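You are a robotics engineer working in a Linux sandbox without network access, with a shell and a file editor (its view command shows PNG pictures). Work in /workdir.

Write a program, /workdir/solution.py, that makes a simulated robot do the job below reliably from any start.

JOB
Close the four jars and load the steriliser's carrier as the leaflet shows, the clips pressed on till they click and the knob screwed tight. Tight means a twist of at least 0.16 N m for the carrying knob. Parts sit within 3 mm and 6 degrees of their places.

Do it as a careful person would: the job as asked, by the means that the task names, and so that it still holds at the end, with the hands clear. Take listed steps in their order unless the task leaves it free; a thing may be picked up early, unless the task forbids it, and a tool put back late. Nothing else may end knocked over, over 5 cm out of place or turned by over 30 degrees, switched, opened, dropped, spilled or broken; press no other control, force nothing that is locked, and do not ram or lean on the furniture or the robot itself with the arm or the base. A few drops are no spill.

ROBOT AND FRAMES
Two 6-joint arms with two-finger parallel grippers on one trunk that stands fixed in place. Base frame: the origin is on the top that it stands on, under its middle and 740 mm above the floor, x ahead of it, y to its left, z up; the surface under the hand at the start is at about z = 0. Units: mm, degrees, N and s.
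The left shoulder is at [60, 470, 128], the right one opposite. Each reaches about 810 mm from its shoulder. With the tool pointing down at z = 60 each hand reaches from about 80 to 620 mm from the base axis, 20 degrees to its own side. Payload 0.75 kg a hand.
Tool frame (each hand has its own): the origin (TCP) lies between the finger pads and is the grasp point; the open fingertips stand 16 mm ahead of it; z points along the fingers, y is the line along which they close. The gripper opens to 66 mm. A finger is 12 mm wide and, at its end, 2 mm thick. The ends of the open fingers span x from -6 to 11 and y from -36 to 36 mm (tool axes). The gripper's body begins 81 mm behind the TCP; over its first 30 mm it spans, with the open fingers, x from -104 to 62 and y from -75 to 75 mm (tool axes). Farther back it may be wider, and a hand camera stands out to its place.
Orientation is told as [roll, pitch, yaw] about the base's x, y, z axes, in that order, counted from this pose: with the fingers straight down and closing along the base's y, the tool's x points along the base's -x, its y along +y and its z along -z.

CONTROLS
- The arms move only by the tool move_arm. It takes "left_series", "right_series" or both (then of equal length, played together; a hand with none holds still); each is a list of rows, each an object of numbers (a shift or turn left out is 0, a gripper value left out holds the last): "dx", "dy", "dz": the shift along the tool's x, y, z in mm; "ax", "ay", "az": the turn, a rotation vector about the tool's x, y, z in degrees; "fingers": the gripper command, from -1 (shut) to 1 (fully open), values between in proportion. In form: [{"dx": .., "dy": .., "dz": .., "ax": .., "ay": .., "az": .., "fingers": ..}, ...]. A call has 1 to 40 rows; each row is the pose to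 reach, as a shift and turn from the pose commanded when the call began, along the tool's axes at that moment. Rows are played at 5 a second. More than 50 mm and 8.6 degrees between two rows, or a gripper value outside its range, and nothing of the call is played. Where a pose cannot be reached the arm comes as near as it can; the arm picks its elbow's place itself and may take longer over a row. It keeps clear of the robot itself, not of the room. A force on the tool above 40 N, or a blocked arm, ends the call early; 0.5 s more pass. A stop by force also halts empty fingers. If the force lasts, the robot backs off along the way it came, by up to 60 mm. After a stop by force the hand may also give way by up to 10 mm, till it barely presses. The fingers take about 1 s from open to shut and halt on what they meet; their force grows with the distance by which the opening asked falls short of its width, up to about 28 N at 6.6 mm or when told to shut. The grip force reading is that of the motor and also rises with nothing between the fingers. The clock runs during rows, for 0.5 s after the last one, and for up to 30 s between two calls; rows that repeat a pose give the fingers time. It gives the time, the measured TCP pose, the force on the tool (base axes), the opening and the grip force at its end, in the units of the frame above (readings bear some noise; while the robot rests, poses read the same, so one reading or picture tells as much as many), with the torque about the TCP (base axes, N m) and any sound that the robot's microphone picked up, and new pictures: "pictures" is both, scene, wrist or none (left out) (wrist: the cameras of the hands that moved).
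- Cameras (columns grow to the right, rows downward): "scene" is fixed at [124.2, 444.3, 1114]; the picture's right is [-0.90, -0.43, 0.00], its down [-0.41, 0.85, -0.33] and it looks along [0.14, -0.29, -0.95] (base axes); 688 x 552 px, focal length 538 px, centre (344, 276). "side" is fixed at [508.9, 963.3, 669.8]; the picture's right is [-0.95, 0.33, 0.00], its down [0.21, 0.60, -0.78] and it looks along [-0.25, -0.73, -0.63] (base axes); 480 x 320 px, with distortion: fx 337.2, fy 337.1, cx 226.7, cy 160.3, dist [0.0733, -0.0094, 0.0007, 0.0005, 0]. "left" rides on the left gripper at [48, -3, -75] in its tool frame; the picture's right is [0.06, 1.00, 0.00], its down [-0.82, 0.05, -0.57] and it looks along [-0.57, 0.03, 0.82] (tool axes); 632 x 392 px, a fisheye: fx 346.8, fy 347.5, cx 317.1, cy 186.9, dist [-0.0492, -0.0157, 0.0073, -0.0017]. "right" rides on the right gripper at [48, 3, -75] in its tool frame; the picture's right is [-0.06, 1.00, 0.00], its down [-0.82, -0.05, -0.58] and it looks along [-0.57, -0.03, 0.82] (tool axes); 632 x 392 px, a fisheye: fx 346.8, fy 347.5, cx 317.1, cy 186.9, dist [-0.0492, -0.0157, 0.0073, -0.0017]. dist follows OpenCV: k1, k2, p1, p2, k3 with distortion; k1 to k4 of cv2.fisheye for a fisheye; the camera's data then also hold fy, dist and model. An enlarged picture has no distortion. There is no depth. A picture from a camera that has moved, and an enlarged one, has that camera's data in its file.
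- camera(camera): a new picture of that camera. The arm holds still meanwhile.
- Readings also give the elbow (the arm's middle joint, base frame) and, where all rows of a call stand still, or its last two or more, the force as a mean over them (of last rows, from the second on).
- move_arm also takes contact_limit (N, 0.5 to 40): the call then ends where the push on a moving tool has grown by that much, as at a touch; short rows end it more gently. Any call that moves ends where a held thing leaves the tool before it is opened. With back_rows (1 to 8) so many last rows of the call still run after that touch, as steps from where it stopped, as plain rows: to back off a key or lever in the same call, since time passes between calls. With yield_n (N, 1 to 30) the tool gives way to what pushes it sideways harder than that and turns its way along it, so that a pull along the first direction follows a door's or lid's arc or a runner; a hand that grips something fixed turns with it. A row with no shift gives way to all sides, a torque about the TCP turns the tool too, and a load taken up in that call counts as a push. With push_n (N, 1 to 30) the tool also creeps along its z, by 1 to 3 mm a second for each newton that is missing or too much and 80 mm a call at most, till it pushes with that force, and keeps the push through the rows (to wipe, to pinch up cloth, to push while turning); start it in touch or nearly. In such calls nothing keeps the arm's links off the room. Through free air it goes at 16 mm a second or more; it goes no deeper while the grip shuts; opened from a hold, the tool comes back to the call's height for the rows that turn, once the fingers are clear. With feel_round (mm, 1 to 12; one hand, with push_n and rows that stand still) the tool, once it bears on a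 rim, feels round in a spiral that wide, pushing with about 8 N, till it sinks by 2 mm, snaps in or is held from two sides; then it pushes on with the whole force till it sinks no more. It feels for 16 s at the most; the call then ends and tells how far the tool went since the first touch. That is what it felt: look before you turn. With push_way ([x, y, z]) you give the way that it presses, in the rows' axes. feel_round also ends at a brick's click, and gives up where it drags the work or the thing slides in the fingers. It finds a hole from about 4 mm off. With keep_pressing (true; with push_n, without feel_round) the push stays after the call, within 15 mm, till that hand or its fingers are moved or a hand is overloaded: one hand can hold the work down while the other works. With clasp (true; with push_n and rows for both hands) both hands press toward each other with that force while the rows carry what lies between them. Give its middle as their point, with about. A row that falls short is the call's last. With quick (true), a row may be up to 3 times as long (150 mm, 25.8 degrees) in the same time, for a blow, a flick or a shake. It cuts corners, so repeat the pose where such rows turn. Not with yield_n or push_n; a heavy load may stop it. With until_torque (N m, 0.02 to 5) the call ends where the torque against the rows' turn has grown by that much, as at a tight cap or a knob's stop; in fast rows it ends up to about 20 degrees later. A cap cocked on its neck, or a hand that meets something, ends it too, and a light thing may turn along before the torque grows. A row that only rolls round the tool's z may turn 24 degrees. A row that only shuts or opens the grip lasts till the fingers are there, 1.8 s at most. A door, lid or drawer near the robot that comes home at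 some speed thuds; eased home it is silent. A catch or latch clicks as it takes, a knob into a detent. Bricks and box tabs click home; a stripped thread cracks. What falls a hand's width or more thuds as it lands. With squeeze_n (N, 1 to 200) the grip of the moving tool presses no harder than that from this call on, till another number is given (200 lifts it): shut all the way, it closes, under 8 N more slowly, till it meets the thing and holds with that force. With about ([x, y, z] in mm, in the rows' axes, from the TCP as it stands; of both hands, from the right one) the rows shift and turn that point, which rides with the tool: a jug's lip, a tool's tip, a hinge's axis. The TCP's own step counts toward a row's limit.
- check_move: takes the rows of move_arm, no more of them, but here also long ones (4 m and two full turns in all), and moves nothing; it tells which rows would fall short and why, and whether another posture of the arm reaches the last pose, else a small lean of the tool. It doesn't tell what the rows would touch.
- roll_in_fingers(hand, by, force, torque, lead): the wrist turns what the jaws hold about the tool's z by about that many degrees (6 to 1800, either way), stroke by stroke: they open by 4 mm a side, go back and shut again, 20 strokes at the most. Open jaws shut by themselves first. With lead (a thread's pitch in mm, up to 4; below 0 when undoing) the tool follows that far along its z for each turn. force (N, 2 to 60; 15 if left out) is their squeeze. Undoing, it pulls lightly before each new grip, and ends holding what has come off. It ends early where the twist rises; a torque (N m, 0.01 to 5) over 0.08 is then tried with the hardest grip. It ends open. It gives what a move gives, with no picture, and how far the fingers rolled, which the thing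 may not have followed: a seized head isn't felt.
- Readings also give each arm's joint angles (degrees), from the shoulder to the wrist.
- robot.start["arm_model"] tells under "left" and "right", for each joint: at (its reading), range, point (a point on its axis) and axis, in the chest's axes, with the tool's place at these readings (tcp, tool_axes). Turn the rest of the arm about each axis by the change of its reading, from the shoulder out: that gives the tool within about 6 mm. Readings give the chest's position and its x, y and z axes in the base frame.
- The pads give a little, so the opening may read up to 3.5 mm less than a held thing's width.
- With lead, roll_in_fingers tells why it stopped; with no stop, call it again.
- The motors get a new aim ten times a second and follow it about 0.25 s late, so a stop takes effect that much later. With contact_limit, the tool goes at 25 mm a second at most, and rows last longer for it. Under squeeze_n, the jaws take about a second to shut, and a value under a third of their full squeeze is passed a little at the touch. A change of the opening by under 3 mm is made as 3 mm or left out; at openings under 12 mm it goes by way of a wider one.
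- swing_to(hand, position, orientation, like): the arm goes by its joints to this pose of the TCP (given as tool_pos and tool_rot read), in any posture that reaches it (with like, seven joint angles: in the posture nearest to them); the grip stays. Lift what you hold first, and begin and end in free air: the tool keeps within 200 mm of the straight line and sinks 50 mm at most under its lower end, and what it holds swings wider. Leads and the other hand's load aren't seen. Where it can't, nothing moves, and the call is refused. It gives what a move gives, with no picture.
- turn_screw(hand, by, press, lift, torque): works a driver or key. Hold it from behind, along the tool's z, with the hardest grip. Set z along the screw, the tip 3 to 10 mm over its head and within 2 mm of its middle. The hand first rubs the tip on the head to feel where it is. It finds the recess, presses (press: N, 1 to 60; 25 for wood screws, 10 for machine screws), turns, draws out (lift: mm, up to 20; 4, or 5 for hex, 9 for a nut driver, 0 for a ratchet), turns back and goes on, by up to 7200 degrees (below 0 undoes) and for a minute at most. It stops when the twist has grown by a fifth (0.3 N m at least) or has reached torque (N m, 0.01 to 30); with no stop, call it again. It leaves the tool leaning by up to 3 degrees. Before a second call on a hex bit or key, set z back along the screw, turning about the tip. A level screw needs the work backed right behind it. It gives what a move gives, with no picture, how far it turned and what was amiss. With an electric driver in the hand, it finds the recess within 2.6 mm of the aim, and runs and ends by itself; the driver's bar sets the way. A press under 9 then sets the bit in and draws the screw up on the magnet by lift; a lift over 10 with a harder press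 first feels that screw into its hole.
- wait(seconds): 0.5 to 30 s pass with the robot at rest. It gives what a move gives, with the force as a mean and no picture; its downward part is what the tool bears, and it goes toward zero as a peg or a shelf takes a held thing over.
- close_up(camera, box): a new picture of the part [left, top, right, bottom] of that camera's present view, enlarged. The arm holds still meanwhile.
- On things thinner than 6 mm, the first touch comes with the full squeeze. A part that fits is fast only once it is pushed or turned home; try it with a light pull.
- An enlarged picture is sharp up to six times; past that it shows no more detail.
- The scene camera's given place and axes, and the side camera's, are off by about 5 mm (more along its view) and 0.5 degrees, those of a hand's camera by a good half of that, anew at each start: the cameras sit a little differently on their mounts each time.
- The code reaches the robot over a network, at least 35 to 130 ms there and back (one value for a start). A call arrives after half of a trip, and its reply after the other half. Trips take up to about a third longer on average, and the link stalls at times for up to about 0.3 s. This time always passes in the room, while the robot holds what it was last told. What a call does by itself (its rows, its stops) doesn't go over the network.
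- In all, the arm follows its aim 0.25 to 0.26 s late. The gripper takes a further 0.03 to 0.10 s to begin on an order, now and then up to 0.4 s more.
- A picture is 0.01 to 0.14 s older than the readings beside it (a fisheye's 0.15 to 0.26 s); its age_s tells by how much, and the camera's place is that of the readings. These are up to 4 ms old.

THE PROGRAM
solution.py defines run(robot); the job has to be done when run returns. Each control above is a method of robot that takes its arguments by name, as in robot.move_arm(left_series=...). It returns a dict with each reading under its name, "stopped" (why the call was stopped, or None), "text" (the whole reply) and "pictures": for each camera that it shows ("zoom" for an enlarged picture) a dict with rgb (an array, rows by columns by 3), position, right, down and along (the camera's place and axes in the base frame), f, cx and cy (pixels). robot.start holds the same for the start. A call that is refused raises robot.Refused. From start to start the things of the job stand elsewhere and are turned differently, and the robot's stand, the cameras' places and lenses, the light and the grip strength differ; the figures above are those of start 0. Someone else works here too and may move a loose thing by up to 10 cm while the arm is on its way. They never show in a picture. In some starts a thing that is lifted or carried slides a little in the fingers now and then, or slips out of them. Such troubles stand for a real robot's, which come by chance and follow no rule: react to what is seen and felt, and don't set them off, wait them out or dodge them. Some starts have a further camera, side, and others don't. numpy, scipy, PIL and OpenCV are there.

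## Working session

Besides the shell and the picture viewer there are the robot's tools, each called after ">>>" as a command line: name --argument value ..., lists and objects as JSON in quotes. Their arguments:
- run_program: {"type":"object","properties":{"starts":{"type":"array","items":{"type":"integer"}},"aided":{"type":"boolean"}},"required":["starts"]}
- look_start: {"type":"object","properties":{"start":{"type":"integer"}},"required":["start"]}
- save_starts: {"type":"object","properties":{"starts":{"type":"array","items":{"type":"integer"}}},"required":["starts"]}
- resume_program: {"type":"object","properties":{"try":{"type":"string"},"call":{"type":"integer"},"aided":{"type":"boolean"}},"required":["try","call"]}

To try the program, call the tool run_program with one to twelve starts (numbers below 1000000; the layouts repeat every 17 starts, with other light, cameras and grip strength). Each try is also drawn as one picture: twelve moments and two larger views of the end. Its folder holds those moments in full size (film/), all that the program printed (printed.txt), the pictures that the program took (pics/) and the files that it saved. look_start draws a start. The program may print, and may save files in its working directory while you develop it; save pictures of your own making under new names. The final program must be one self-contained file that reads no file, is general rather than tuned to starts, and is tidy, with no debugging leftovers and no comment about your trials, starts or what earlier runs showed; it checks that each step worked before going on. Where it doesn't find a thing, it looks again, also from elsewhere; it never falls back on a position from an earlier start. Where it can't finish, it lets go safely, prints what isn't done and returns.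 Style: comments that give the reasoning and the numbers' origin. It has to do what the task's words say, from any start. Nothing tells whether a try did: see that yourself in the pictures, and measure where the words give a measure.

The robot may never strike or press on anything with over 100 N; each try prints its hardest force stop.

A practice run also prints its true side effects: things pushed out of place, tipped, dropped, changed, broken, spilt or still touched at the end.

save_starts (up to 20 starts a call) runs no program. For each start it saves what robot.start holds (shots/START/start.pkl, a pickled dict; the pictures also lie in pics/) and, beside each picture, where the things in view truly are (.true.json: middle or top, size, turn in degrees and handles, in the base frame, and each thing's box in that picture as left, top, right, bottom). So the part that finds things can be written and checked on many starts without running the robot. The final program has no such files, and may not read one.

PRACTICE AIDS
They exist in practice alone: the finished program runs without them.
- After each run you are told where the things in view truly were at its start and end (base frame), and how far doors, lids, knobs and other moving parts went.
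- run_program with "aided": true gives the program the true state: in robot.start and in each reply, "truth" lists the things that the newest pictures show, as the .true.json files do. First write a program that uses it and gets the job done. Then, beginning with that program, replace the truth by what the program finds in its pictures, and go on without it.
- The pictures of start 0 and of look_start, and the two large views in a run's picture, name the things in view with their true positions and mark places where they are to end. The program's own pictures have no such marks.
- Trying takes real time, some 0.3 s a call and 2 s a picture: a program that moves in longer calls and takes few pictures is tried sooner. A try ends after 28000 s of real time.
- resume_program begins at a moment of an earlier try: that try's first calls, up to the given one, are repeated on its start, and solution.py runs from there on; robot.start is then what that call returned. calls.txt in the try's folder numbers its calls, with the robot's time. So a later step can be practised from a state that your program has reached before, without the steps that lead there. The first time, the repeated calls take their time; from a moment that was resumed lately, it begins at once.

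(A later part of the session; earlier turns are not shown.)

```bash
cd /workdir; cat src/c_arm.py
```

```text
# ---------------------------------------------------------------------------------------------
# Arms
# ---------------------------------------------------------------------------------------------

# Link lengths and joint ranges as robot.start["arm_model"] gives them. Joints are counted here so
# that both arms share one chain; MIRROR turns them into the left arm's readings.
SHOULDERS = {"left": shift(60, 470, 128), "right": shift(60, -470, 128)}
MIRROR = {"left": np.array([-1, 1, 1, -1, 1, -1]), "right": np.ones(6)}
ELBOW_OFFSET, UPPER_ARM, FOREARM, HAND_LENGTH = 59.55, 300.0, 300.0, 200.0
ELBOW_CRANK = np.degrees(np.arctan2(ELBOW_OFFSET, UPPER_ARM))      # the elbow's reading with the arm straight
FINGERS_DOWN = turn("y", 180)       # the tool pose that reads as roll = pitch = yaw = 0
FULL_OPENING = 66.0

# The joints are kept some degrees inside their ranges, which leaves room for the lead of the aim.
# The elbow is also kept from stretching out and the wrist from straightening, where a small move
# of the tool takes a large one of the joints.
JOINT_LOW = np.array([-165, -95, 26, -160, 14, -166])
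JOINT_HIGH = np.array([165, 64, 168, 160, 120, 166])

STIFFNESS = np.array([1.5, 4.6, 4.2, 1.5, 3.0, 1.5])    # N m per degree, from pressing on the table

# Rough link masses (kg). They only give the shape of the gravity load; its effect is learnt.
UPPER_ARM_MASS, FOREARM_MASS, HAND_MASS = 0.8, 0.95, 1.1
MOST_LOAD = 12.0    # N m of these; with 0.8 more the shoulder's motor no longer raises a jar


def chain(joints):
    """The poses of the upper arm, forearm and tool, seen from the shoulder."""
    q = np.moveaxis(np.asarray(joints, float), -1, 0)
    upper = turn("z", q[0]) @ turn("y", q[1])
    fore = upper @ shift(ELBOW_OFFSET, 0, UPPER_ARM) @ turn("y", q[2] - 90)
    wrist = fore @ shift(FOREARM) @ turn("x", q[3]) @ turn("y", q[4]) @ turn("x", q[5])
    return upper, fore, wrist @ shift(HAND_LENGTH) @ turn("y", 90)


def solve_chain(tool):
    """The joints, elbow up and wrist bent down, for tool poses seen from the shoulder.

    Out of reach the elbow comes out straight, which JOINT_LOW rules out.
    """
    wrist = tool[..., :3, 3] - HAND_LENGTH * tool[..., :3, 2]
    upper = np.hypot(ELBOW_OFFSET, UPPER_ARM)
    bend = np.arccos(np.clip((length(wrist) ** 2 - upper ** 2 - FOREARM ** 2) / (2 * upper * FOREARM), -1, 1))
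    rise = (np.arctan2(length(wrist[..., :2]), wrist[..., 2])
            - np.arctan2(FOREARM * np.sin(bend), upper + FOREARM * np.cos(bend)))
    waist, shoulder, elbow = bearing(wrist), np.degrees(rise) - ELBOW_CRANK, np.degrees(bend) + ELBOW_CRANK
    rest = turn("y", 90 - shoulder - elbow) @ turn("z", -waist) @ tool @ turn("y", -90)
    hand = np.degrees([np.arctan2(rest[..., 1, 0], -rest[..., 2, 0]),
                       np.arccos(np.clip(rest[..., 0, 0], -1, 1)),
                       np.arctan2(rest[..., 0, 1], rest[..., 0, 2])])
    return np.stack([waist, shoulder, elbow, *hand], -1)


def gravity_load(joints):
    """The torque (N m) that the arm's own weight puts on each joint."""
    upper, fore, tool = chain(joints)
    elbow, wrist = fore[..., :3, 3], tool[..., :3, 3] - HAND_LENGTH * tool[..., :3, 2]
    hand = wrist + 0.42 * HAND_LENGTH * tool[..., :3, 2]
    forearm = 0.4 * elbow + 0.6 * wrist
    on_wrist = HAND_MASS * (hand - wrist)
    on_elbow = HAND_MASS * (hand - elbow) + FOREARM_MASS * (forearm - elbow)
    on_shoulder = HAND_MASS * hand + FOREARM_MASS * forearm + UPPER_ARM_MASS * 0.7 * elbow
    pitch_axis = (fore @ turn("x", np.asarray(joints)[..., 3]))[..., :3, 1]
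    levers = [(on_shoulder, upper[..., :3, 1]), (on_elbow, upper[..., :3, 1]),
              (on_wrist, fore[..., :3, 0]), (on_wrist, pitch_axis)]
    loads = [np.sum(np.cross(lever, [0, 0, -9.81e-3]) * axis, -1) for lever, axis in levers]
    return np.stack([0 * loads[0], *loads, 0 * loads[0]], -1)


def jacobian(joints):
    """The tool's shift and turn (rows) for one degree of each joint (columns)."""
    return gap(chain(joints + 0.01 * np.eye(6))[2], chain(joints)[2]).T / 0.01


def resample(path, pace, gentle=False):
    """A path of joints in even steps of the tool, with short ones at its ends if gentle."""
    tools = chain(path)[2]
    steps = gap(tools[1:], tools[:-1])
    # A row may be 50 mm or 8.6 degrees long, so a degree counts for 5.8 mm. The drag of a nearly
    # straight elbow reads as a large force on the tool, so there its degrees count for much more.
    bend = np.radians(np.clip((path[1:, 2] + path[:-1, 2]) / 2 - ELBOW_CRANK, 12, 90))
    # A shoulder that is close to its limit rises only slowly.
    strain = np.clip(gravity_load(path[1:])[:, 1] - MOST_LOAD + 2.5, 0, 3.5)
    sizes = [length(steps[:, :3]), 5.8 * length(steps[:, 3:]), 2.5 * np.abs(np.diff(path[:, 2])) / np.sin(bend) ** 2,
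             -13 * strain * np.diff(path[:, 1])]
    way = np.cumsum([0, *np.max(sizes, 0) + 1e-6])
    ends = [0.2, 0.55] if gentle and way[-1] > 3 * pace else []
    marks = np.cumsum([0, *ends, *np.ones(int(way[-1] / pace - 2 * sum(ends)) + 1), *ends[::-1]])
    return np.transpose([np.interp(marks / marks[-1], way / way[-1], joint) for joint in path.T])


class Lead:
    """How far each joint's aim must lie beyond the place where the joint is to come to rest.

    A soft joint hangs under its load and stops short by its friction, which grows with the load
    and depends on the side that it comes from. A Kalman filter learns these three parts, and a
    fourth that holds only nearby, from every free move.
    """

    # Rows that are repeated scatter by this much at the tool (mm and degrees).
    SCATTER = np.array([0.8, 0.8, 1.4, 0.2, 0.2, 0.15])

    def __init__(self):
        # First guesses, from stepping each joint to and fro.
        self.weights = grid([0], [0.15] * 6, [0], [0])
        self.weights[1:3] = [-0.1, 0.3, 0.04, 0], [-0.09, 0.15, 0.04, 0]
        self.weights[3:5, 0] = -0.45, -0.25
        self.doubt = np.diag(np.tile([0.08, 0.12, 0.04, 0.1], 6) ** 2)

    @staticmethod
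    def terms(joints, sides):
        load = gravity_load(joints)
        return np.stack([load, sides, sides * np.abs(load), np.ones_like(load)], -1)

    def expect(self, joints, sides):
        return np.sum(self.terms(joints, sides) * self.weights, -1)

    def learn(self, joints, sides, lead, travel, scatter=1.0):
        drift = min(0.01 + 0.003 * travel, 0.08)
        self.doubt += np.diag(np.tile([0, drift / 5, 0, drift], 6) ** 2)
        moved = sides != 0
        terms = (np.eye(6)[:, :, None] * self.terms(joints, sides)).reshape(6, 24)[moved]
        scatter = (np.linalg.pinv(jacobian(joints)) * self.SCATTER * scatter)[moved]
        noise = scatter @ scatter.T + 0.03 ** 2 * np.eye(len(scatter))
        gain = self.doubt @ terms.T @ np.linalg.inv(terms @ self.doubt @ terms.T + noise)
        self.weights += (gain @ (lead[moved] - terms @ self.weights.ravel())).reshape(6, 4)
        self.doubt -= gain @ terms @ self.doubt


class Arm:
    """One arm with its hand camera. Joints are always those that the motors read."""

    # The readings' error, found by calibration: an offset and a flex under load (degrees per N m)
    # for each joint, then shift and turn of the shoulder and of the camera on the hand.
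    OFFSET, FLEX, BASE, MOUNT = slice(0, 6), slice(6, 12), slice(12, 18), slice(18, 24)
    # What this make of arm has in common, and how far one arm may differ from that.
    USUAL = np.array([0, -0.1, 0.25, 0, 0, 0, 0, 0, -0.06, -0.08, -0.02, 0, *[0] * 12])
    SPREAD = np.array([1, 0.6, 0.6, 3, 3, 3, 0.01, 0.03, 0.07, 0.07, 0.07, 0.01,
                       10, 10, 2, 0.3, 0.3, 0.3, 3, 3, 3, 0.35, 0.35, 0.35])

    def __init__(self, robot, side):
        self.robot, self.side = robot, side
        self.lens = View(robot.start["pictures"][side])
        self.mount = inverse(self.read_pose(robot.start)) @ self.lens.pose
        self.errors = self.USUAL.copy()
        self.lead = Lead()
        self.aim = None         # the commanded joints; None while they are not known
        self.goal = None        # the joints at which it was last to settle
        self.sides = None       # and the sense in which each of them came there
        self.heard = ""         # the sounds during its moves
        self.barred = []        # postures at which it has stopped short of its own body
        self.take(robot.start)

    # ----- where the arm is

    def read_pose(self, reply):
        pose = shift(*reply[self.side + "_tool_pos"])
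        pose[:3, :3] = Rotation.from_euler("xyz", reply[self.side + "_tool_rot"], degrees=True).as_matrix()
        return pose @ FINGERS_DOWN

    def read_joints(self, pose):
        return solve_chain(inverse(SHOULDERS[self.side]) @ pose)

    def take(self, reply):
        self.reply = reply
        self.joints = self.read_joints(self.read_pose(reply))
        self.opening = reply[self.side + "_grip_width"]
        self.heard += reply.get("heard") or ""
        # A row that falls short is not told as a stop, but it ends the call all the same.
        self.stopped = "a row was out of reach" if "out of reach" in reply.get("text", "") else reply.get("stopped")
        if self.stopped and "robot's body" in reply["text"]:
            self.barred.append(self.joints)

    def links(self, joints, errors=None):
        """The true poses of the upper arm, forearm and tool for these joint readings."""
        errors = self.errors if errors is None else errors
        true = joints + errors[..., self.OFFSET] + errors[..., self.FLEX] * gravity_load(joints)
        base = SHOULDERS[self.side] @ to_pose(errors[..., self.BASE])
        return [base @ link for link in chain(true)]

    def tool(self, joints=None):
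        return self.links(self.joints if joints is None else joints)[2]

    def camera(self, joints, errors=None):
        errors = self.errors if errors is None else errors
        return self.links(joints, errors)[2] @ nudge(self.mount, errors[..., self.MOUNT])

    def solve(self, tool):
        """The joint readings at which the tool truly has this pose."""
        base = SHOULDERS[self.side] @ to_pose(self.errors[self.BASE])
        joints = solve_chain(inverse(base) @ tool) - self.errors[self.OFFSET]
        return joints - self.errors[self.FLEX] * gravity_load(joints)

    def allows(self, joints):
        able = np.all((joints >= JOINT_LOW) & (joints <= JOINT_HIGH), -1)
        for posture in self.barred:
            able = able & np.any(np.abs(joints - posture) > [8, 8, 8, 20, 20, 30], -1)
        return able

    def without_fingers(self, view, opening):
        levels = [16, -20, -58]
        spans = np.transpose([*finger_outline(opening, levels), levels])
        corners = np.vstack([grid(span[:2], span[2:4], span[4:]) for span in spans])
        view = view.at(self.camera(self.joints))
        for side in (1, -1):
            view.hide(apply(self.tool(), corners * [1, side, 1]), 0.02 * view.focal[0])
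        return view

    def picture(self, points=None, margin=25):
        """An enlarged picture of these points, or else the whole view, with the fingers masked."""
        self.take(self.robot.wait(seconds=0.5))     # the picture is up to 0.26 s old
        if points is None:
            shot = self.robot.camera(camera=self.side)["pictures"][self.side]
        else:
            box = self.lens.at(self.camera(self.joints)).box_round(points, margin, 1.0)
            shot = self.robot.close_up(camera=self.side, box=box)["pictures"]["zoom"]
        return self.without_fingers(View(shot), self.opening)

    # ----- moving

    def swing(self, aim):
        """Set the joints' aims outright. Rows meet their pose only to about 1 mm; this repeats to 0.3."""
        pose = SHOULDERS[self.side] @ chain(aim)[2]
        angles = Rotation.from_matrix((pose @ FINGERS_DOWN)[:3, :3]).as_euler("xyz", degrees=True)
        like = np.insert(aim * MIRROR[self.side], 2, 0.0)
        try:
            self.take(self.robot.swing_to(hand=self.side, position=pose[:3, 3].tolist(),
                                          orientation=angles.tolist(), like=like.tolist()))
        except self.robot.Refused:
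            if self.aim is None:
                raise Trouble(f"the {self.side} arm cannot take up its aim") from None
            self.send(resample(np.array([self.aim, aim]), 6)[1:])
        self.aim = None if self.stopped else aim
        return self.stopped

    def anchor(self):
        """Make the commanded pose known: rows are relative to it, and a stop changes it."""
        aim = self.joints + self.lead.expect(self.joints, np.zeros(6))
        self.swing(aim)
        self.aim = aim

    def send(self, aims, fingers=None, **options):
        """Play one row for each aim. Tells why the robot stopped early, if it did."""
        tools = chain(np.vstack([self.aim, aims]))[2]
        rows = [dict(zip(("dx", "dy", "dz", "ax", "ay", "az"), row.tolist()))
                for row in to_six(inverse(tools[0]) @ tools[1:])]
        if fingers is not None:
            rows = [dict(row, fingers=fingers) for row in rows]
        try:
            self.take(self.robot.move_arm(**{self.side + "_series": rows}, **options))
        except self.robot.Refused as refusal:
            self.aim = None
            raise Trouble(f"a move of the {self.side} arm was refused: {refusal}") from None
        self.aim = None if self.stopped else aims[-1]
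        return self.stopped

    def follow(self, path, pace=40.0, learn=True, **options):
        """Run along a path of joints, at about pace mm a row, with each joint's lead added."""
        if self.aim is None:
            self.anchor()
        path = resample(np.vstack([self.joints, path]), pace, gentle=True)
        sides = np.zeros_like(path)
        for i in range(1, len(path)):
            # A joint that has next to no way left is not worth turning back.
            needed = np.abs(path[i - 1:] - path[i - 1]).max(0) > 0.05
            sides[i] = np.where(needed, np.sign(path[i] - path[i - 1]), sides[i - 1])
        aims = np.vstack([self.aim, (path + self.lead.expect(path, sides))[1:]])
        # Where a joint turns back its lead jumps, which can make a row too long.
        aims = np.vstack([resample(aims[i:i + 2], 47)[1:] for i in range(len(aims) - 1)] + [aims[-1]])
        # Calls are short enough for their turn to stay under half a circle.
        for part in np.array_split(aims, (len(aims) - 1) // 22 + 1):
            if self.send(part, **options):
                return self.stopped
        if learn:
            # Only a joint that has come a fair way from one side shows its friction.
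            sides = sides[-1] * (np.abs(path[-4:] - path[-1]).max(0) > 0.25)
            self.learn(sides, np.abs(path[-1] - path[0]).sum())
        return None

    def learn(self, sides, travel, scatter=1.0):
        """Learn from the lead that a move has left. Beyond 3.5 degrees it is no friction, but an obstacle."""
        lead = self.aim - self.joints
        if np.abs(lead - self.lead.expect(self.joints, sides)).max() > 1.5: log('SURPRISE',lead-self.lead.expect(self.joints, sides),self.joints)  # DEV
        if np.abs(lead - self.lead.expect(self.joints, sides)).max() > 3.5:
            self.anchor()
            raise Trouble(f"the {self.side} arm is held up")
        self.lead.learn(self.joints, sides, lead, travel, scatter)

    def go(self, path, pace=40.0):
        """Follow a path through free air."""
        stopped = self.follow(path, pace)
        if stopped:
            raise Trouble(f"the {self.side} arm was stopped: {stopped}")

    def line(self, tool):
        """The joints along the straight line from the tool's present pose to this one."""
        start = self.tool()
        return self.solve(nudge(start, np.linspace(0, 1, 9)[1:, None] * gap(tool, start)))

    def settle(self, tool, point, away, within, tries=6):
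        """Bring a point that rides with the tool to its place, coming from the direction away.

        Tiny corrections are lost in the joints' friction, so each try backs every joint off by
        about half a degree and comes in afresh, with the lead learnt from the try before.
        """
        self.goal = self.solve(tool)
        back = self.solve(nudge(tool, [*(7 * away), 0, 0, 0])) - self.goal
        back[[0, 3]] = 0.4, -0.6    # waist and forearm roll, in the senses that cancel at the tool
        back = np.copysign(np.maximum(np.abs(back), 0.4), back)
        for done in range(tries):
            for joints in (self.goal + back, self.goal):
                way = joints - self.joints
                self.sides = np.sign(way)
                self.swing(joints + self.lead.expect(joints, self.sides))
                self.check_free(self.tool(joints), point, 9)
                self.learn(self.sides * (np.abs(way) > 0.2), np.abs(way).sum(), 0.4)
            log('  settle',self.miss(tool, point))  # DEV
            if length(self.miss(tool, point) / within) < 1 + 0.12 * done:
                break

    def check_free(self, tool, point, lag):
        if self.stopped or length(self.miss(tool, point)) > lag:
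            raise Trouble(f"the {self.side} hand has met something")

    def advance(self, tool, catch_up=False):
        """Go on from where the arm has settled. In free air it may also catch up what it lags."""
        start, self.goal = self.joints if catch_up else self.goal, self.solve(tool)
        before = self.lead.expect(start, self.sides)
        self.sides = np.where(np.abs(self.goal - start) > 0.15, np.sign(self.goal - start), self.sides)
        return self.swing(self.aim + self.goal - start + self.lead.expect(self.goal, self.sides) - before)

    def bear_down(self, force):
        """Add this much (N) to the downward push. Only aiming lower would push outward as well."""
        torques = -force * jacobian(self.joints)[2] * np.degrees(1e-3)
        return self.swing(self.aim + torques / STIFFNESS)

    def roll(self, by, pace, **options):
        """Turn the last joint alone, by pace degrees a row."""
        angles = np.linspace(0, by, int(abs(by) / pace) + 2)[1:]
        return self.send(self.aim + angles[:, None] * np.eye(6)[5], **options)

    def miss(self, tool, point):
        """How far a point that rides with the tool is from where this pose would have it."""
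        return (apply(self.tool(), [point]) - apply(tool, [point]))[0]

    def set_fingers(self, opening, squeeze=200):
        for _ in range(2):      # a stop by force halts the fingers too
            if self.aim is None:
                self.anchor()
            if not self.send(np.tile(self.aim, (3, 1)), float(2 * opening / FULL_OPENING - 1), squeeze_n=squeeze):
                break
```

```bash
cd /workdir; wc -l runs/055_start344/calls.txt; head -5 runs/055_start344/calls.txt | cut -c1-300; grep -n -i -E "stopped|snap|click|thud" runs/055_start344/calls.txt | cut -c1-260 | head -50; ls runs/055_start344/pics | wc -l; cat dev/rec.py
```

```text
1529 runs/055_start344/calls.txt
1 0.8 s swing_to
2 3.3 s move_arm
3 6.9 s move_arm
4 10.5 s move_arm
5 11.9 s move_arm
506


# ---- development harness (not part of the solution)
import pickle as _pk, time as _tm, traceback as _tb
np.set_printoptions(suppress=True,precision=2,linewidth=220)
def _strip(r):
    if not isinstance(r,dict): return r
    r=dict(r)
    if r.get('pictures'): r['pictures']={k:{a:b for a,b in v.items() if a!='rgb'} for k,v in r['pictures'].items()}
    return r
class _Rec:
    def __init__(s,robot):
        s._r=robot;s.start=robot.start;s.Refused=robot.Refused;s.calls=[];s.truth=robot.start.get('truth')
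    def __getattr__(s,name):
        f=getattr(s._r,name)
        def g(**k):
            try: r=f(**k)
            except s.Refused as e:
                s.calls.append((name,k,('refused',str(e))));log('REFUSED',name,str(e)[:300]);raise
            s.calls.append((name,k,_strip(r)))
            if r.get('truth'): s.truth=r['truth']
            if r.get('t',0)>3600 or _tm.process_time()>1400: raise RuntimeError('dev cap')
            return r
        return g
_out=None;_rec=None;_t0=_tm.time();SAVE={}
def log(*a):
    global _out
    if _out is None: _out=open('out.txt','w')
    print(f'[{len(_rec.calls)+_base if _rec else 0}]',*a,file=_out,flush=True)
def show(view,shape,pose,pillars=(),tag=''):
    im=view.rgb.copy();e,c,fr=shape.outline(view,pose,pillars)
    for u,f in zip(view.pixels(apply(pose,e[:,:3])),fr):
        if np.all(np.abs(u)<5000): cv2.circle(im,(int(u[0]*8),int(u[1]*8)),10 if f else 6,(255,0,255) if f else (0,255,255),-1,cv2.LINE_AA,3)
    cv2.putText(im,f'{len(_rec.calls)+_base} {tag}',(5,30),0,1,(255,255,0),2)
    global _n;_n+=1
    cv2.imwrite(f'v{len(_rec.calls)+_base:04d}_{_n:03d}.jpg',im[...,::-1])
    with open('views.pkl','ab') as f: _pk.dump((len(_rec.calls)+_base,pack(view),pose,pillars),f)
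def pack(view): return dict(view.__dict__,layers={},rgb=cv2.imencode('.png',view.rgb)[1],hidden=np.packbits(view.hidden))
_n=0;_base=0
def snap(job):
    K={id(k):k.name for k in KINDS};T={id(t):i for i,t in enumerate(job.things)}
    class P(_pk.Pickler):
        def persistent_id(s,o):
            if isinstance(o,Kind): return ('kind',o.name)
            if isinstance(o,_Rec): return ('robot',)
            if isinstance(o,Handling): return ('handling',next(k.name for k in HANDLING if HANDLING[k] is o))
            if isinstance(o,type) and o.__name__ in globals() and globals()[o.__name__] is o: return ('class',o.__name__)
        def reducer_override(s,o):
            if type(o).__name__ in('Arm','View','Thing','Lead','Job','Hands','Seat','Grip','Load'): return (object.__new__,(type(o),),{k:v for k,v in o.__dict__.items() if k!='layers'})
            return NotImplemented
    with open(f's{len(_rec.calls)+_base:04d}.snap','wb') as f: P(f).dump(job)
def restore(run,call):
    global _base;_base=call
    class U(_pk.Unpickler):
        def persistent_load(s,p): return _rec if p[0]=='robot' else globals()[p[1]] if p[0]=='class' else (lambda k:HANDLING[k] if p[0]=='handling' else k)(next(k for k in KINDS if k.name==p[1]))
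    job=U(open(f'/workdir/runs/{run}/s{call:04d}.snap','rb')).load()
    for v in [job.scene]+[a.lens for a in job.arms]: v.layers={}
    return job
def truth(name,near):
    ts=[t for t in (_rec.truth or []) if name.split()[-1] in t['name']]
    if ts: t=min(ts,key=lambda t:length(np.array(t['centre'])-near));log('   truth',t['name'],t['centre'],t['yaw'],t['tilt'],t['foot_top_z'])
_run=run
def run(robot):
    global _rec
    _rec=_Rec(robot)
    try: _run(_rec)
    except Exception:
        log(_tb.format_exc());print(_tb.format_exc()[-400:])
    finally:
        log('real time',round(_tm.time()-_t0),'cpu',round(_tm.process_time()),'peak',__import__('resource').getrusage(0).ru_maxrss//1024)
        _pk.dump((_strip(robot.start),_rec.calls,SAVE),open('rec.pkl','wb'))
_fresh=_run
def _run(robot):
    if robot.start['t']<1: return _fresh(robot)
    import glob
    for run_,call in RESUME:
        b=restore(run_,call)
        if abs(max(a.reply['t'] for a in b.arms)-robot.start['t'])<12: break
    else: raise RuntimeError('no snap %s'%robot.start['t'])
    for a in b.arms: a.__dict__.setdefault('stopped',None);a.__dict__.setdefault('barred',[])
    b.__dict__.setdefault('handy',set());b.__dict__.setdefault('glimpsed',set());b.__dict__.setdefault('false_alarms',0)
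    b.move=None
    if getattr(b,'table',None) is None:
        d=_pk.load(open(f'/workdir/runs/{run_}/rec.pkl','rb'))[2]['overviews'][0]
        v=object.__new__(View);v.__dict__.update(d);v.rgb=cv2.imdecode(d['rgb'],1);v.layers={}
        v.hidden=np.unpackbits(d['hidden'])[:v.rgb.shape[0]*v.rgb.shape[1]].reshape(v.rgb.shape[:2])>0
        b.table=off_table(v.at(b.scene.pose))
    if 'resumed' in globals(): return resumed(b)
    try_to(b.work);b.withdraw();print(b.undone())
```

```bash
cd /workdir; cat src/i_plan.py
```

```text
# ---------------------------------------------------------------------------------------------
# Ways to hold each thing, and which of them the arms can use
# ---------------------------------------------------------------------------------------------

TIP, TIP_HALF = np.array([3.25, 0.0, 16.0]), 5.0    # the middle and half width of the fingertips' edge


class Grip:
    """The tool's pose on a thing and the width that it meets there.

    Its cost is added to a plan's. Some grips only serve to shift a thing, not to seat it, and some
    only hold a thing that hangs plumb. With others the fingers are in the way, and the thing has to
    drop the last millimetres. A light, thin part may be met askew, by any of the angles in skews:
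    the closing fingers turn it straight.
    """

    def __init__(self, pose, width, cost=0.0, seats=True, plumb=False, drop=0.0, skews=(0,)):
        self.pose, self.width, self.cost = pose, width, cost
        self.seats, self.plumb, self.drop, self.skews = seats, plumb, drop, grid(skews, [0])
        self.opening = min(FULL_OPENING, width + 13 + max(skews) / 10)

    def tool(self, poses, skews):
        """The tool's poses on the thing, turned about the fingertips: round the upright, and sideways."""
        yaw, roll = np.moveaxis(skews, -1, 0)
        tools = poses @ self.pose @ shift(*TIP) @ turn("x", roll) @ shift(*-TIP)
        x, y, _ = np.moveaxis(apply(tools, [TIP])[..., 0, :], -1, 0)
        dip = np.abs(tools - poses @ self.pose)[..., 2, 1] * self.opening / 2     # of the lower finger
        return shift(x, y, dip / 2) @ turn("z", yaw) @ shift(-x, -y) @ tools


def pinch(height, tilt, depth=0.0):
    """Fingers that close along y and reach depth beyond the point at this height on the z axis.

    They lean by tilt; above 0 the camera is on the upper side.
    """
    return shift(0, 0, height) @ turn("y", 180 + tilt) @ shift(0, 0, depth) @ shift(*-TIP)


def pinch_above(floor, tilt):
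    """A pinch for low things: the tip's lower corner is at floor, 3 mm beyond the z axis at most."""
    sin, cos = np.sin(np.radians(tilt)), np.cos(np.radians(tilt))
    return shift(-np.clip(tilt / 10, -2, 2) * cos, 0, floor + TIP_HALF * abs(sin)) @ pinch(0, tilt)


def touch(height, tilt):
    """Fingertips that press, with their lower corners, on a level at this height."""
    sin, cos = np.sin(np.radians(tilt)), np.cos(np.radians(tilt))
    return shift(-np.sign(tilt) * TIP_HALF * cos) @ pinch(height + TIP_HALF * abs(sin), tilt)


def seal_grips():
    """A ring squashes when it is gripped across, so it is taken by its tab or by its wall."""
    # The camera is on the ring's side of the tab, and the hand leans away from the ring if at all.
    grips = [Grip(shift(35.5 + tilt / 40) @ pinch_above(-0.5, tilt), 10) for tilt in (0, 10, 20, 30, 40)]
    # At the wall, the inner finger has to clear the jar's lip, 4 mm above the seat, as the hand sags by 2.
    # Leaning fingers hold the wall by their corners, and may tip the ring. From one side they hide the tab.
    return grips + [Grip(turn("z", around) @ shift(25.85) @ turn("z", side) @ pinch_above(-0.5, tilt), 5.5,
                         0.5 + abs(tilt) / 30 + 0.3 * (side * (180 - around) < 0), drop=6.5)
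                    for around in range(30, 360, 30) for side in (90, -90) for tilt in (0, 15, -15, 30, -30)]


def clip_grips():
    sides = turn("z", [0, 180])     # the camera may be on either side
    # By the ends of the block, 3 mm from the bar. At 45 degrees this takes a lying clip and stands it up.
    grips = []
    for angle in (0, 20, 45, 60):
        sin, cos = np.sin(np.radians(angle)), np.cos(np.radians(angle))
        tip = shift(0, -min(angle / 22, 5.5 - TIP_HALF * cos), 4 + TIP_HALF * sin) @ turn("z", 90)
        grips += [Grip(tip @ side @ pinch(0, tilt), 26.2, 0.2, tilt >= -20, skews=(0, 10, -10))
                  for side, tilt in zip(sides, (angle, -angle))]
    tilts, skews = (0, 15, -15, 30, -30, 42, -45, -52), (0, 15, -15, 30, -30)
    # Standing, by the sides of the block.
    grips += [Grip(pinch_above(2, tilt), 14, skews=skews if abs(tilt) > 40 else (0,)) for tilt in tilts]
    # Lying, across the bar and the block, or from the open side by a leg.
    lying = turn("x", -90)
    grips += [Grip(lying @ shift(0, -5.2) @ side @ pinch_above(-5, tilt), 10.4, 0, False, skews=skews)
              for side in sides for tilt in tilts]
    legs = lying @ shift([-31.5, 31.5], 13) @ turn("z", 90)
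    grips += [Grip(leg @ side @ pinch_above(-5, way * tilt), 3.5, 0.6, False, skews=skews)
              for leg in legs for side, way in zip(sides, (1, -1)) for tilt in (30, 42, 52)]
    return grips


class Handling:
    """How a kind of thing is moved.

    turns are those about its z axis after which it is the same. It first meets its seat at the
    height mouth above it, and may be set down on the way in the poses of rests. In the hand, where
    it is close and plain to see, its edges have to fit with at least the score sure. Where it is
    cramped, the fingers may lean sideways by one of rolls, and tip it as they close.
    """

    def __init__(self, grips, turns, mouth, rests, sure, rolls=(0,)):
        self.grips, self.turns, self.mouth, self.rests, self.sure = grips, turn("z", turns), mouth, rests, sure
        self.lift = mouth + 10      # so far it is lifted straight out of a place
        self.leeway = grid([0, -5, 5], rolls)

    def skews(self, grip, cramped):
        return (grip.skews[:, None] + self.leeway).reshape(-1, 2) if cramped else grip.skews


ROUND, TILTS = np.arange(0, 360, 15), (0, 10, -10, 20, -20, 30, -30, 40, -40)
YAWS = turn("z", np.arange(0, 360, 30))
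# Leaning by these, the hand can turn a round thing from its side onto its foot, or from its head onto its side.
OVERTURNS = (45, -45, -60, 90, -90, 120, 135, -135)
JAR_HANDLING = Handling(
    # It hangs from its flange. A lying jar is held at its middle, where its weight has no lever.
    [Grip(pinch(74.5, tilt, 10), 57.2, plumb=True) for tilt in TILTS]
    + [Grip(pinch(74.5, tilt, 4), 57.2, 0.6, False, plumb=True) for tilt in (55, -60, -70)]
    + [Grip(pinch(42, tilt, 10), 51.4, 0.3, False) for tilt in OVERTURNS],
    ROUND, RING_TOP - SEAT_LEVEL, [np.eye(4), *(YAWS @ JAR_ON_SIDE.pose)], 0.35)
HANDLING = {
    **{kind: JAR_HANDLING for kind in JARS},
    SEAL: Handling(seal_grips(), [0], 4, [*YAWS], 0.72),
    # The tips stay above the underside of the rim, which comes to lie on the seal. Where there is no
    # room round it, they only just reach its middle, or take it by its spigot if it is overturned.
    LID: Handling([Grip(pinch_above(8, tilt), 57) for tilt in (*TILTS, -50)]
                  + [Grip(shift(4.5 * np.sign(tilt)) @ pinch_above(8, tilt), 57, 3, False) for tilt in (40, -45, -60)]
                  + [Grip(pinch(11.2, tilt, 2), 57, 1, False) for tilt in OVERTURNS]
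                  + [Grip(turn("x", 180) @ pinch_above(-6.4, tilt), 35, 1.5, False) for tilt in (0, 25, -25, 45, -45)],
                  ROUND, 7, [np.eye(4), LID_OVERTURNED.pose, *(YAWS @ LID_ON_EDGE.pose)], 0.6),
    CLIP: Handling(clip_grips(), [0, 180], 23.4, [*(YAWS @ CLIP_ON_SIDE.pose), *(YAWS[:6] @ CLIP_ON_LEGS.pose)],
                   0.45, (0, -10, 10, -20, 20)),
    # The wrist's roll turns the knob, so the tool's axis runs through it and leans as little as it can.
    KNOB: Handling([Grip(shift(0, 0, 26) @ turn("y", 180 + tilt), 36, min(abs(tilt) / 25, 0.8), abs(tilt) <= 20)
                    for tilt in (*TILTS, 3, -3, 6, -6, 15, -15, -52)]
                   + [Grip(pinch(25, tilt, 4), 36, 1, False) for tilt in OVERTURNS],
                   ROUND, STUD_TOP - WASHER_TOP, [np.eye(4), *(YAWS @ KNOB_ON_SIDE.pose)], 0.45),
    # Held by its cap, it hides its own foot and the tube from the camera, so the stem is preferred.
    THERMOMETER: Handling([Grip(pinch(176, tilt, 6), 16.6, 0.8 + (tilt < 0), plumb=True) for tilt in (0, 25, -25)]
                          + [Grip(pinch(150, tilt, depth), 14.6, 0.5 * (tilt < 0) - 0.3 * (tilt / 40) ** 2 + 2 / depth)
                             for tilt in (45, 60, 75, -45, -60, -75) for depth in (8, 3)],
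                          ROUND, TUBE_TOP - SEAT_LEVEL, [], 0.45),
}
BACK_OFF = shift(0, 0, -28)     # this far back along the fingers, the open hand is clear of any thing


def posture_cost(arm, tools):
    """How awkward these tool poses are for the arm. The risk of one more move counts as 1."""
    joints = arm.solve(tools)
    _, _, elbow, forearm, wrist, roll = np.moveaxis(joints, -1, 0)
    room = np.minimum(elbow - JOINT_LOW[2], np.min(np.minimum(joints - JOINT_LOW, JOINT_HIGH - joints), -1))
    cost = (0.3 * ((180 - lean(tools)) / 40) ** 2 + 0.4 * np.exp(-np.abs(room) / 6)
            + 0.15 * (forearm / 90) ** 2 + 0.04 * (roll / 160) ** 2 + 0.3 * np.exp(-np.abs(wrist - JOINT_LOW[4]) / 15))
    return np.where(arm.allows(joints), cost, np.inf)


def stance_cost(arm, tools, openings, lift, blocks=None):
    """The cost of taking or leaving a thing with the tool at these poses, open and shut."""
    cost = np.maximum(posture_cost(arm, tools), posture_cost(arm, shift(0, 0, lift) @ tools))
    able = np.isfinite(cost)
    if blocks is not None and able.any():
        # The fingertips may come right down to what the thing lies on, hence the 3 mm.
        passed = shift(0, 0, 3) @ np.array([tools[able], tools[able] @ BACK_OFF, shift(0, 0, lift) @ tools[able]])
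        joints, balls = arm.solve(passed), np.unique(np.vstack([*map(hand_balls, openings)]), axis=0)
        gaps = arm_clearance(arm, joints, balls, blocks, 20).min(0)
        crowding = 0.5 * np.exp(-arm_clearance(arm, joints[0], behind_tips(balls), blocks, 20).clip(0) / 6)
        cost[able] += np.where((gaps > 1.5) & arm.allows(joints[1]), crowding, np.inf)
    return cost


def turn_costs(arm, handling, grip, poses, blocks, skews=None):
    """The cost of a grip for each skew, each of a thing's poses and each of its turns.

    Skews are for picking up. Then the pose is a measured one, which may be sunk 2.5 mm into the table.
    """
    cost = np.where(grip.plumb & (lean(poses) > 15), np.inf, grip.cost / 2)[:, None]
    poses, skews = (poses, np.zeros((1, 2))) if skews is None else (shift(0, 0, 2.5) @ poses, skews)
    tools = grip.tool(poses[:, None] @ handling.turns, skews[:, None, None])
    return (stance_cost(arm, tools, (grip.opening, grip.width), handling.lift, blocks) + cost
            + (np.abs(skews) @ [1 / 40, 1 / 10])[:, None, None])


def grip_costs(arms, handling, poses, blocks=None):
    """For each of a thing's poses, each arm and each grip, the cost at the best of its turns."""
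    return np.moveaxis([[turn_costs(arm, handling, grip, poses, blocks).min((0, 2))
                         for grip in handling.grips] for arm in arms], 2, 0)


def picking_costs(arms, thing, blocks):
    """For each arm and grip the cost of picking the thing up; in a cramped place, with more skews."""
    handling, poses = HANDLING[thing.kind], thing.pose[None]
    for cramped in (False, True):
        costs = np.array([[turn_costs(arm, handling, grip, poses, blocks, handling.skews(grip, cramped)).min()
                           for grip in handling.grips] for arm in arms])
        if np.isfinite(costs).any():
            break
    return costs + cramped


def best_turn(arm, thing, grip, pose, blocks, picking=False):
    """Of the poses in which the thing is the same, the one that suits the arm best, and the skew."""
    handling = HANDLING[thing.kind]
    for skews in [handling.skews(grip, cramped) for cramped in (False, True)] if picking else [None]:
        costs = turn_costs(arm, handling, grip, pose[None], blocks, skews)[:, 0]
        if np.isfinite(costs.min()):
            skew, best = np.unravel_index(costs.argmin(), costs.shape)
            return pose @ handling.turns[best], skews[skew] if picking else None
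    raise Trouble(f"the {arm.side} hand has no room for the {thing.kind.name}")


def free_spots(blocks):
    """Places on the table with room for any of the things and the fingers, and how crowded they are."""
    spots = grid(np.arange(110, 540, 40), np.arange(-440, 441, 40), [0])
    room = beside(spots[:, :1], spots[:, 1:2], np.array(blocks).T).min(1)
    return spots[room > 55], 0.6 * np.exp(-(room[room > 55] - 55) / 25)


def plan(arms, thing, seat, blocks, seat_blocks, failures, coming=()):
    """The first move of the cheapest way to a seat: arm, grip, and where to (None for the seat).

    Where no one grip will do, the thing is set down on the table on the way, up to three times.
    Obstacles are checked only at those stops that the cheapest way comes to use. failures holds
    the pairs of arm and grip that have gone wrong; others get their turn first. With blocks that
    are yet to come, the first move goes to a stop, where the thing is to wait.
    """
    handling = HANDLING[thing.kind]
    poses = np.array([thing.pose, seat])
    costs = np.array([picking_costs(arms, thing, blocks), *1.5 * grip_costs(arms, handling, poses[1:], seat_blocks)])
    costs[1] += [0 if grip.seats else np.inf for grip in handling.grips]
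    costs += [[0.2 * failures.count((arm, grip)) ** 2 for grip in handling.grips] for arm in arms]
    crowding, blocks = np.zeros(2), [*blocks, *coming]
    # What stands upright is not laid down again.
    rests = np.array([rest for rest in handling.rests if lean(rest) < 45 or lean(thing.pose) > 45])
    if len(rests) and (coming or np.min(costs[0] + costs[1]) > 1):
        spots, crowded = free_spots(blocks)
        stops = (shift(*spots.T)[:, None] @ rests).reshape(-1, 4, 4)
        poses, costs = np.vstack([poses, stops]), np.vstack([costs, grip_costs(arms, handling, stops) + 0.05])
        costs[2:] += np.tile(clear_of_table(handling, rests), (len(spots), 1))[:, None]
        crowding = np.append(crowding, np.repeat(crowded, len(rests)))
    unchecked = np.isfinite(costs) & (np.arange(len(poses)) > 1)[:, None, None]
    while True:
        remaining = np.where(np.arange(len(poses)) == 1, 0, np.inf)
        for _ in range(4):
            onward = costs + (remaining + crowding)[:, None, None]
            totals = 1 + costs + onward.min(0)
            if coming:
                totals[0] = 1 + costs[0] + onward[2:].min(0, initial=np.inf)
            remaining = np.minimum(remaining, totals.min((1, 2)))
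        if not np.isfinite(remaining[0]):
            raise Lost(thing, "cannot be brought to its place from where it seems to be")
        way, moves = [0], []
        while way[-1] != 1:
            moves.append(np.unravel_index(totals[way[-1]].argmin(), totals.shape[1:]))
            first = 2 if coming and way == [0] else 1
            way.append(first + onward[first:, moves[-1][0], moves[-1][1]].argmin())
        doubtful = [(a, g, stop) for (a, g), *ends in zip(moves, way, way[1:])
                    for stop in ends if unchecked[stop, a, g]]
        if not doubtful:
            log('plan',[(arms[a].side,int(g),round(180-float(lean(poses[n]@handling.grips[g].pose))),poses[n][:2,3].round().tolist()) for (a,g),n in zip(moves,way[1:])],round(remaining[0],2))  # DEV
            return arms[moves[0][0]], handling.grips[moves[0][1]], None if way[1] == 1 else poses[way[1]]
        for a, g, stop in doubtful:
            # Checking the next best stops along with it takes hardly longer.
            batch = np.append(np.argsort(np.where(unchecked[:, a, g], onward[:, a, g], np.inf))[:25], stop)
            batch = batch[unchecked[batch, a, g]]
            if len(batch):
                costs[batch, a, g] = turn_costs(arms[a], handling, handling.grips[g], poses[batch], blocks)[0].min(1)
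                unchecked[batch, a, g] = False


def clear_of_table(handling, rests):
    """For each rest and grip, 0 if the hand stays above the table and else an endless cost."""
    tools = shift(0, 0, 3) @ rests[:, None] @ handling.turns
    return np.transpose([np.where(clearance(carried(tools @ grip.pose, hand_balls(grip.opening)), []).max(1) > 1.5,
                                  0, np.inf) for grip in handling.grips])
```

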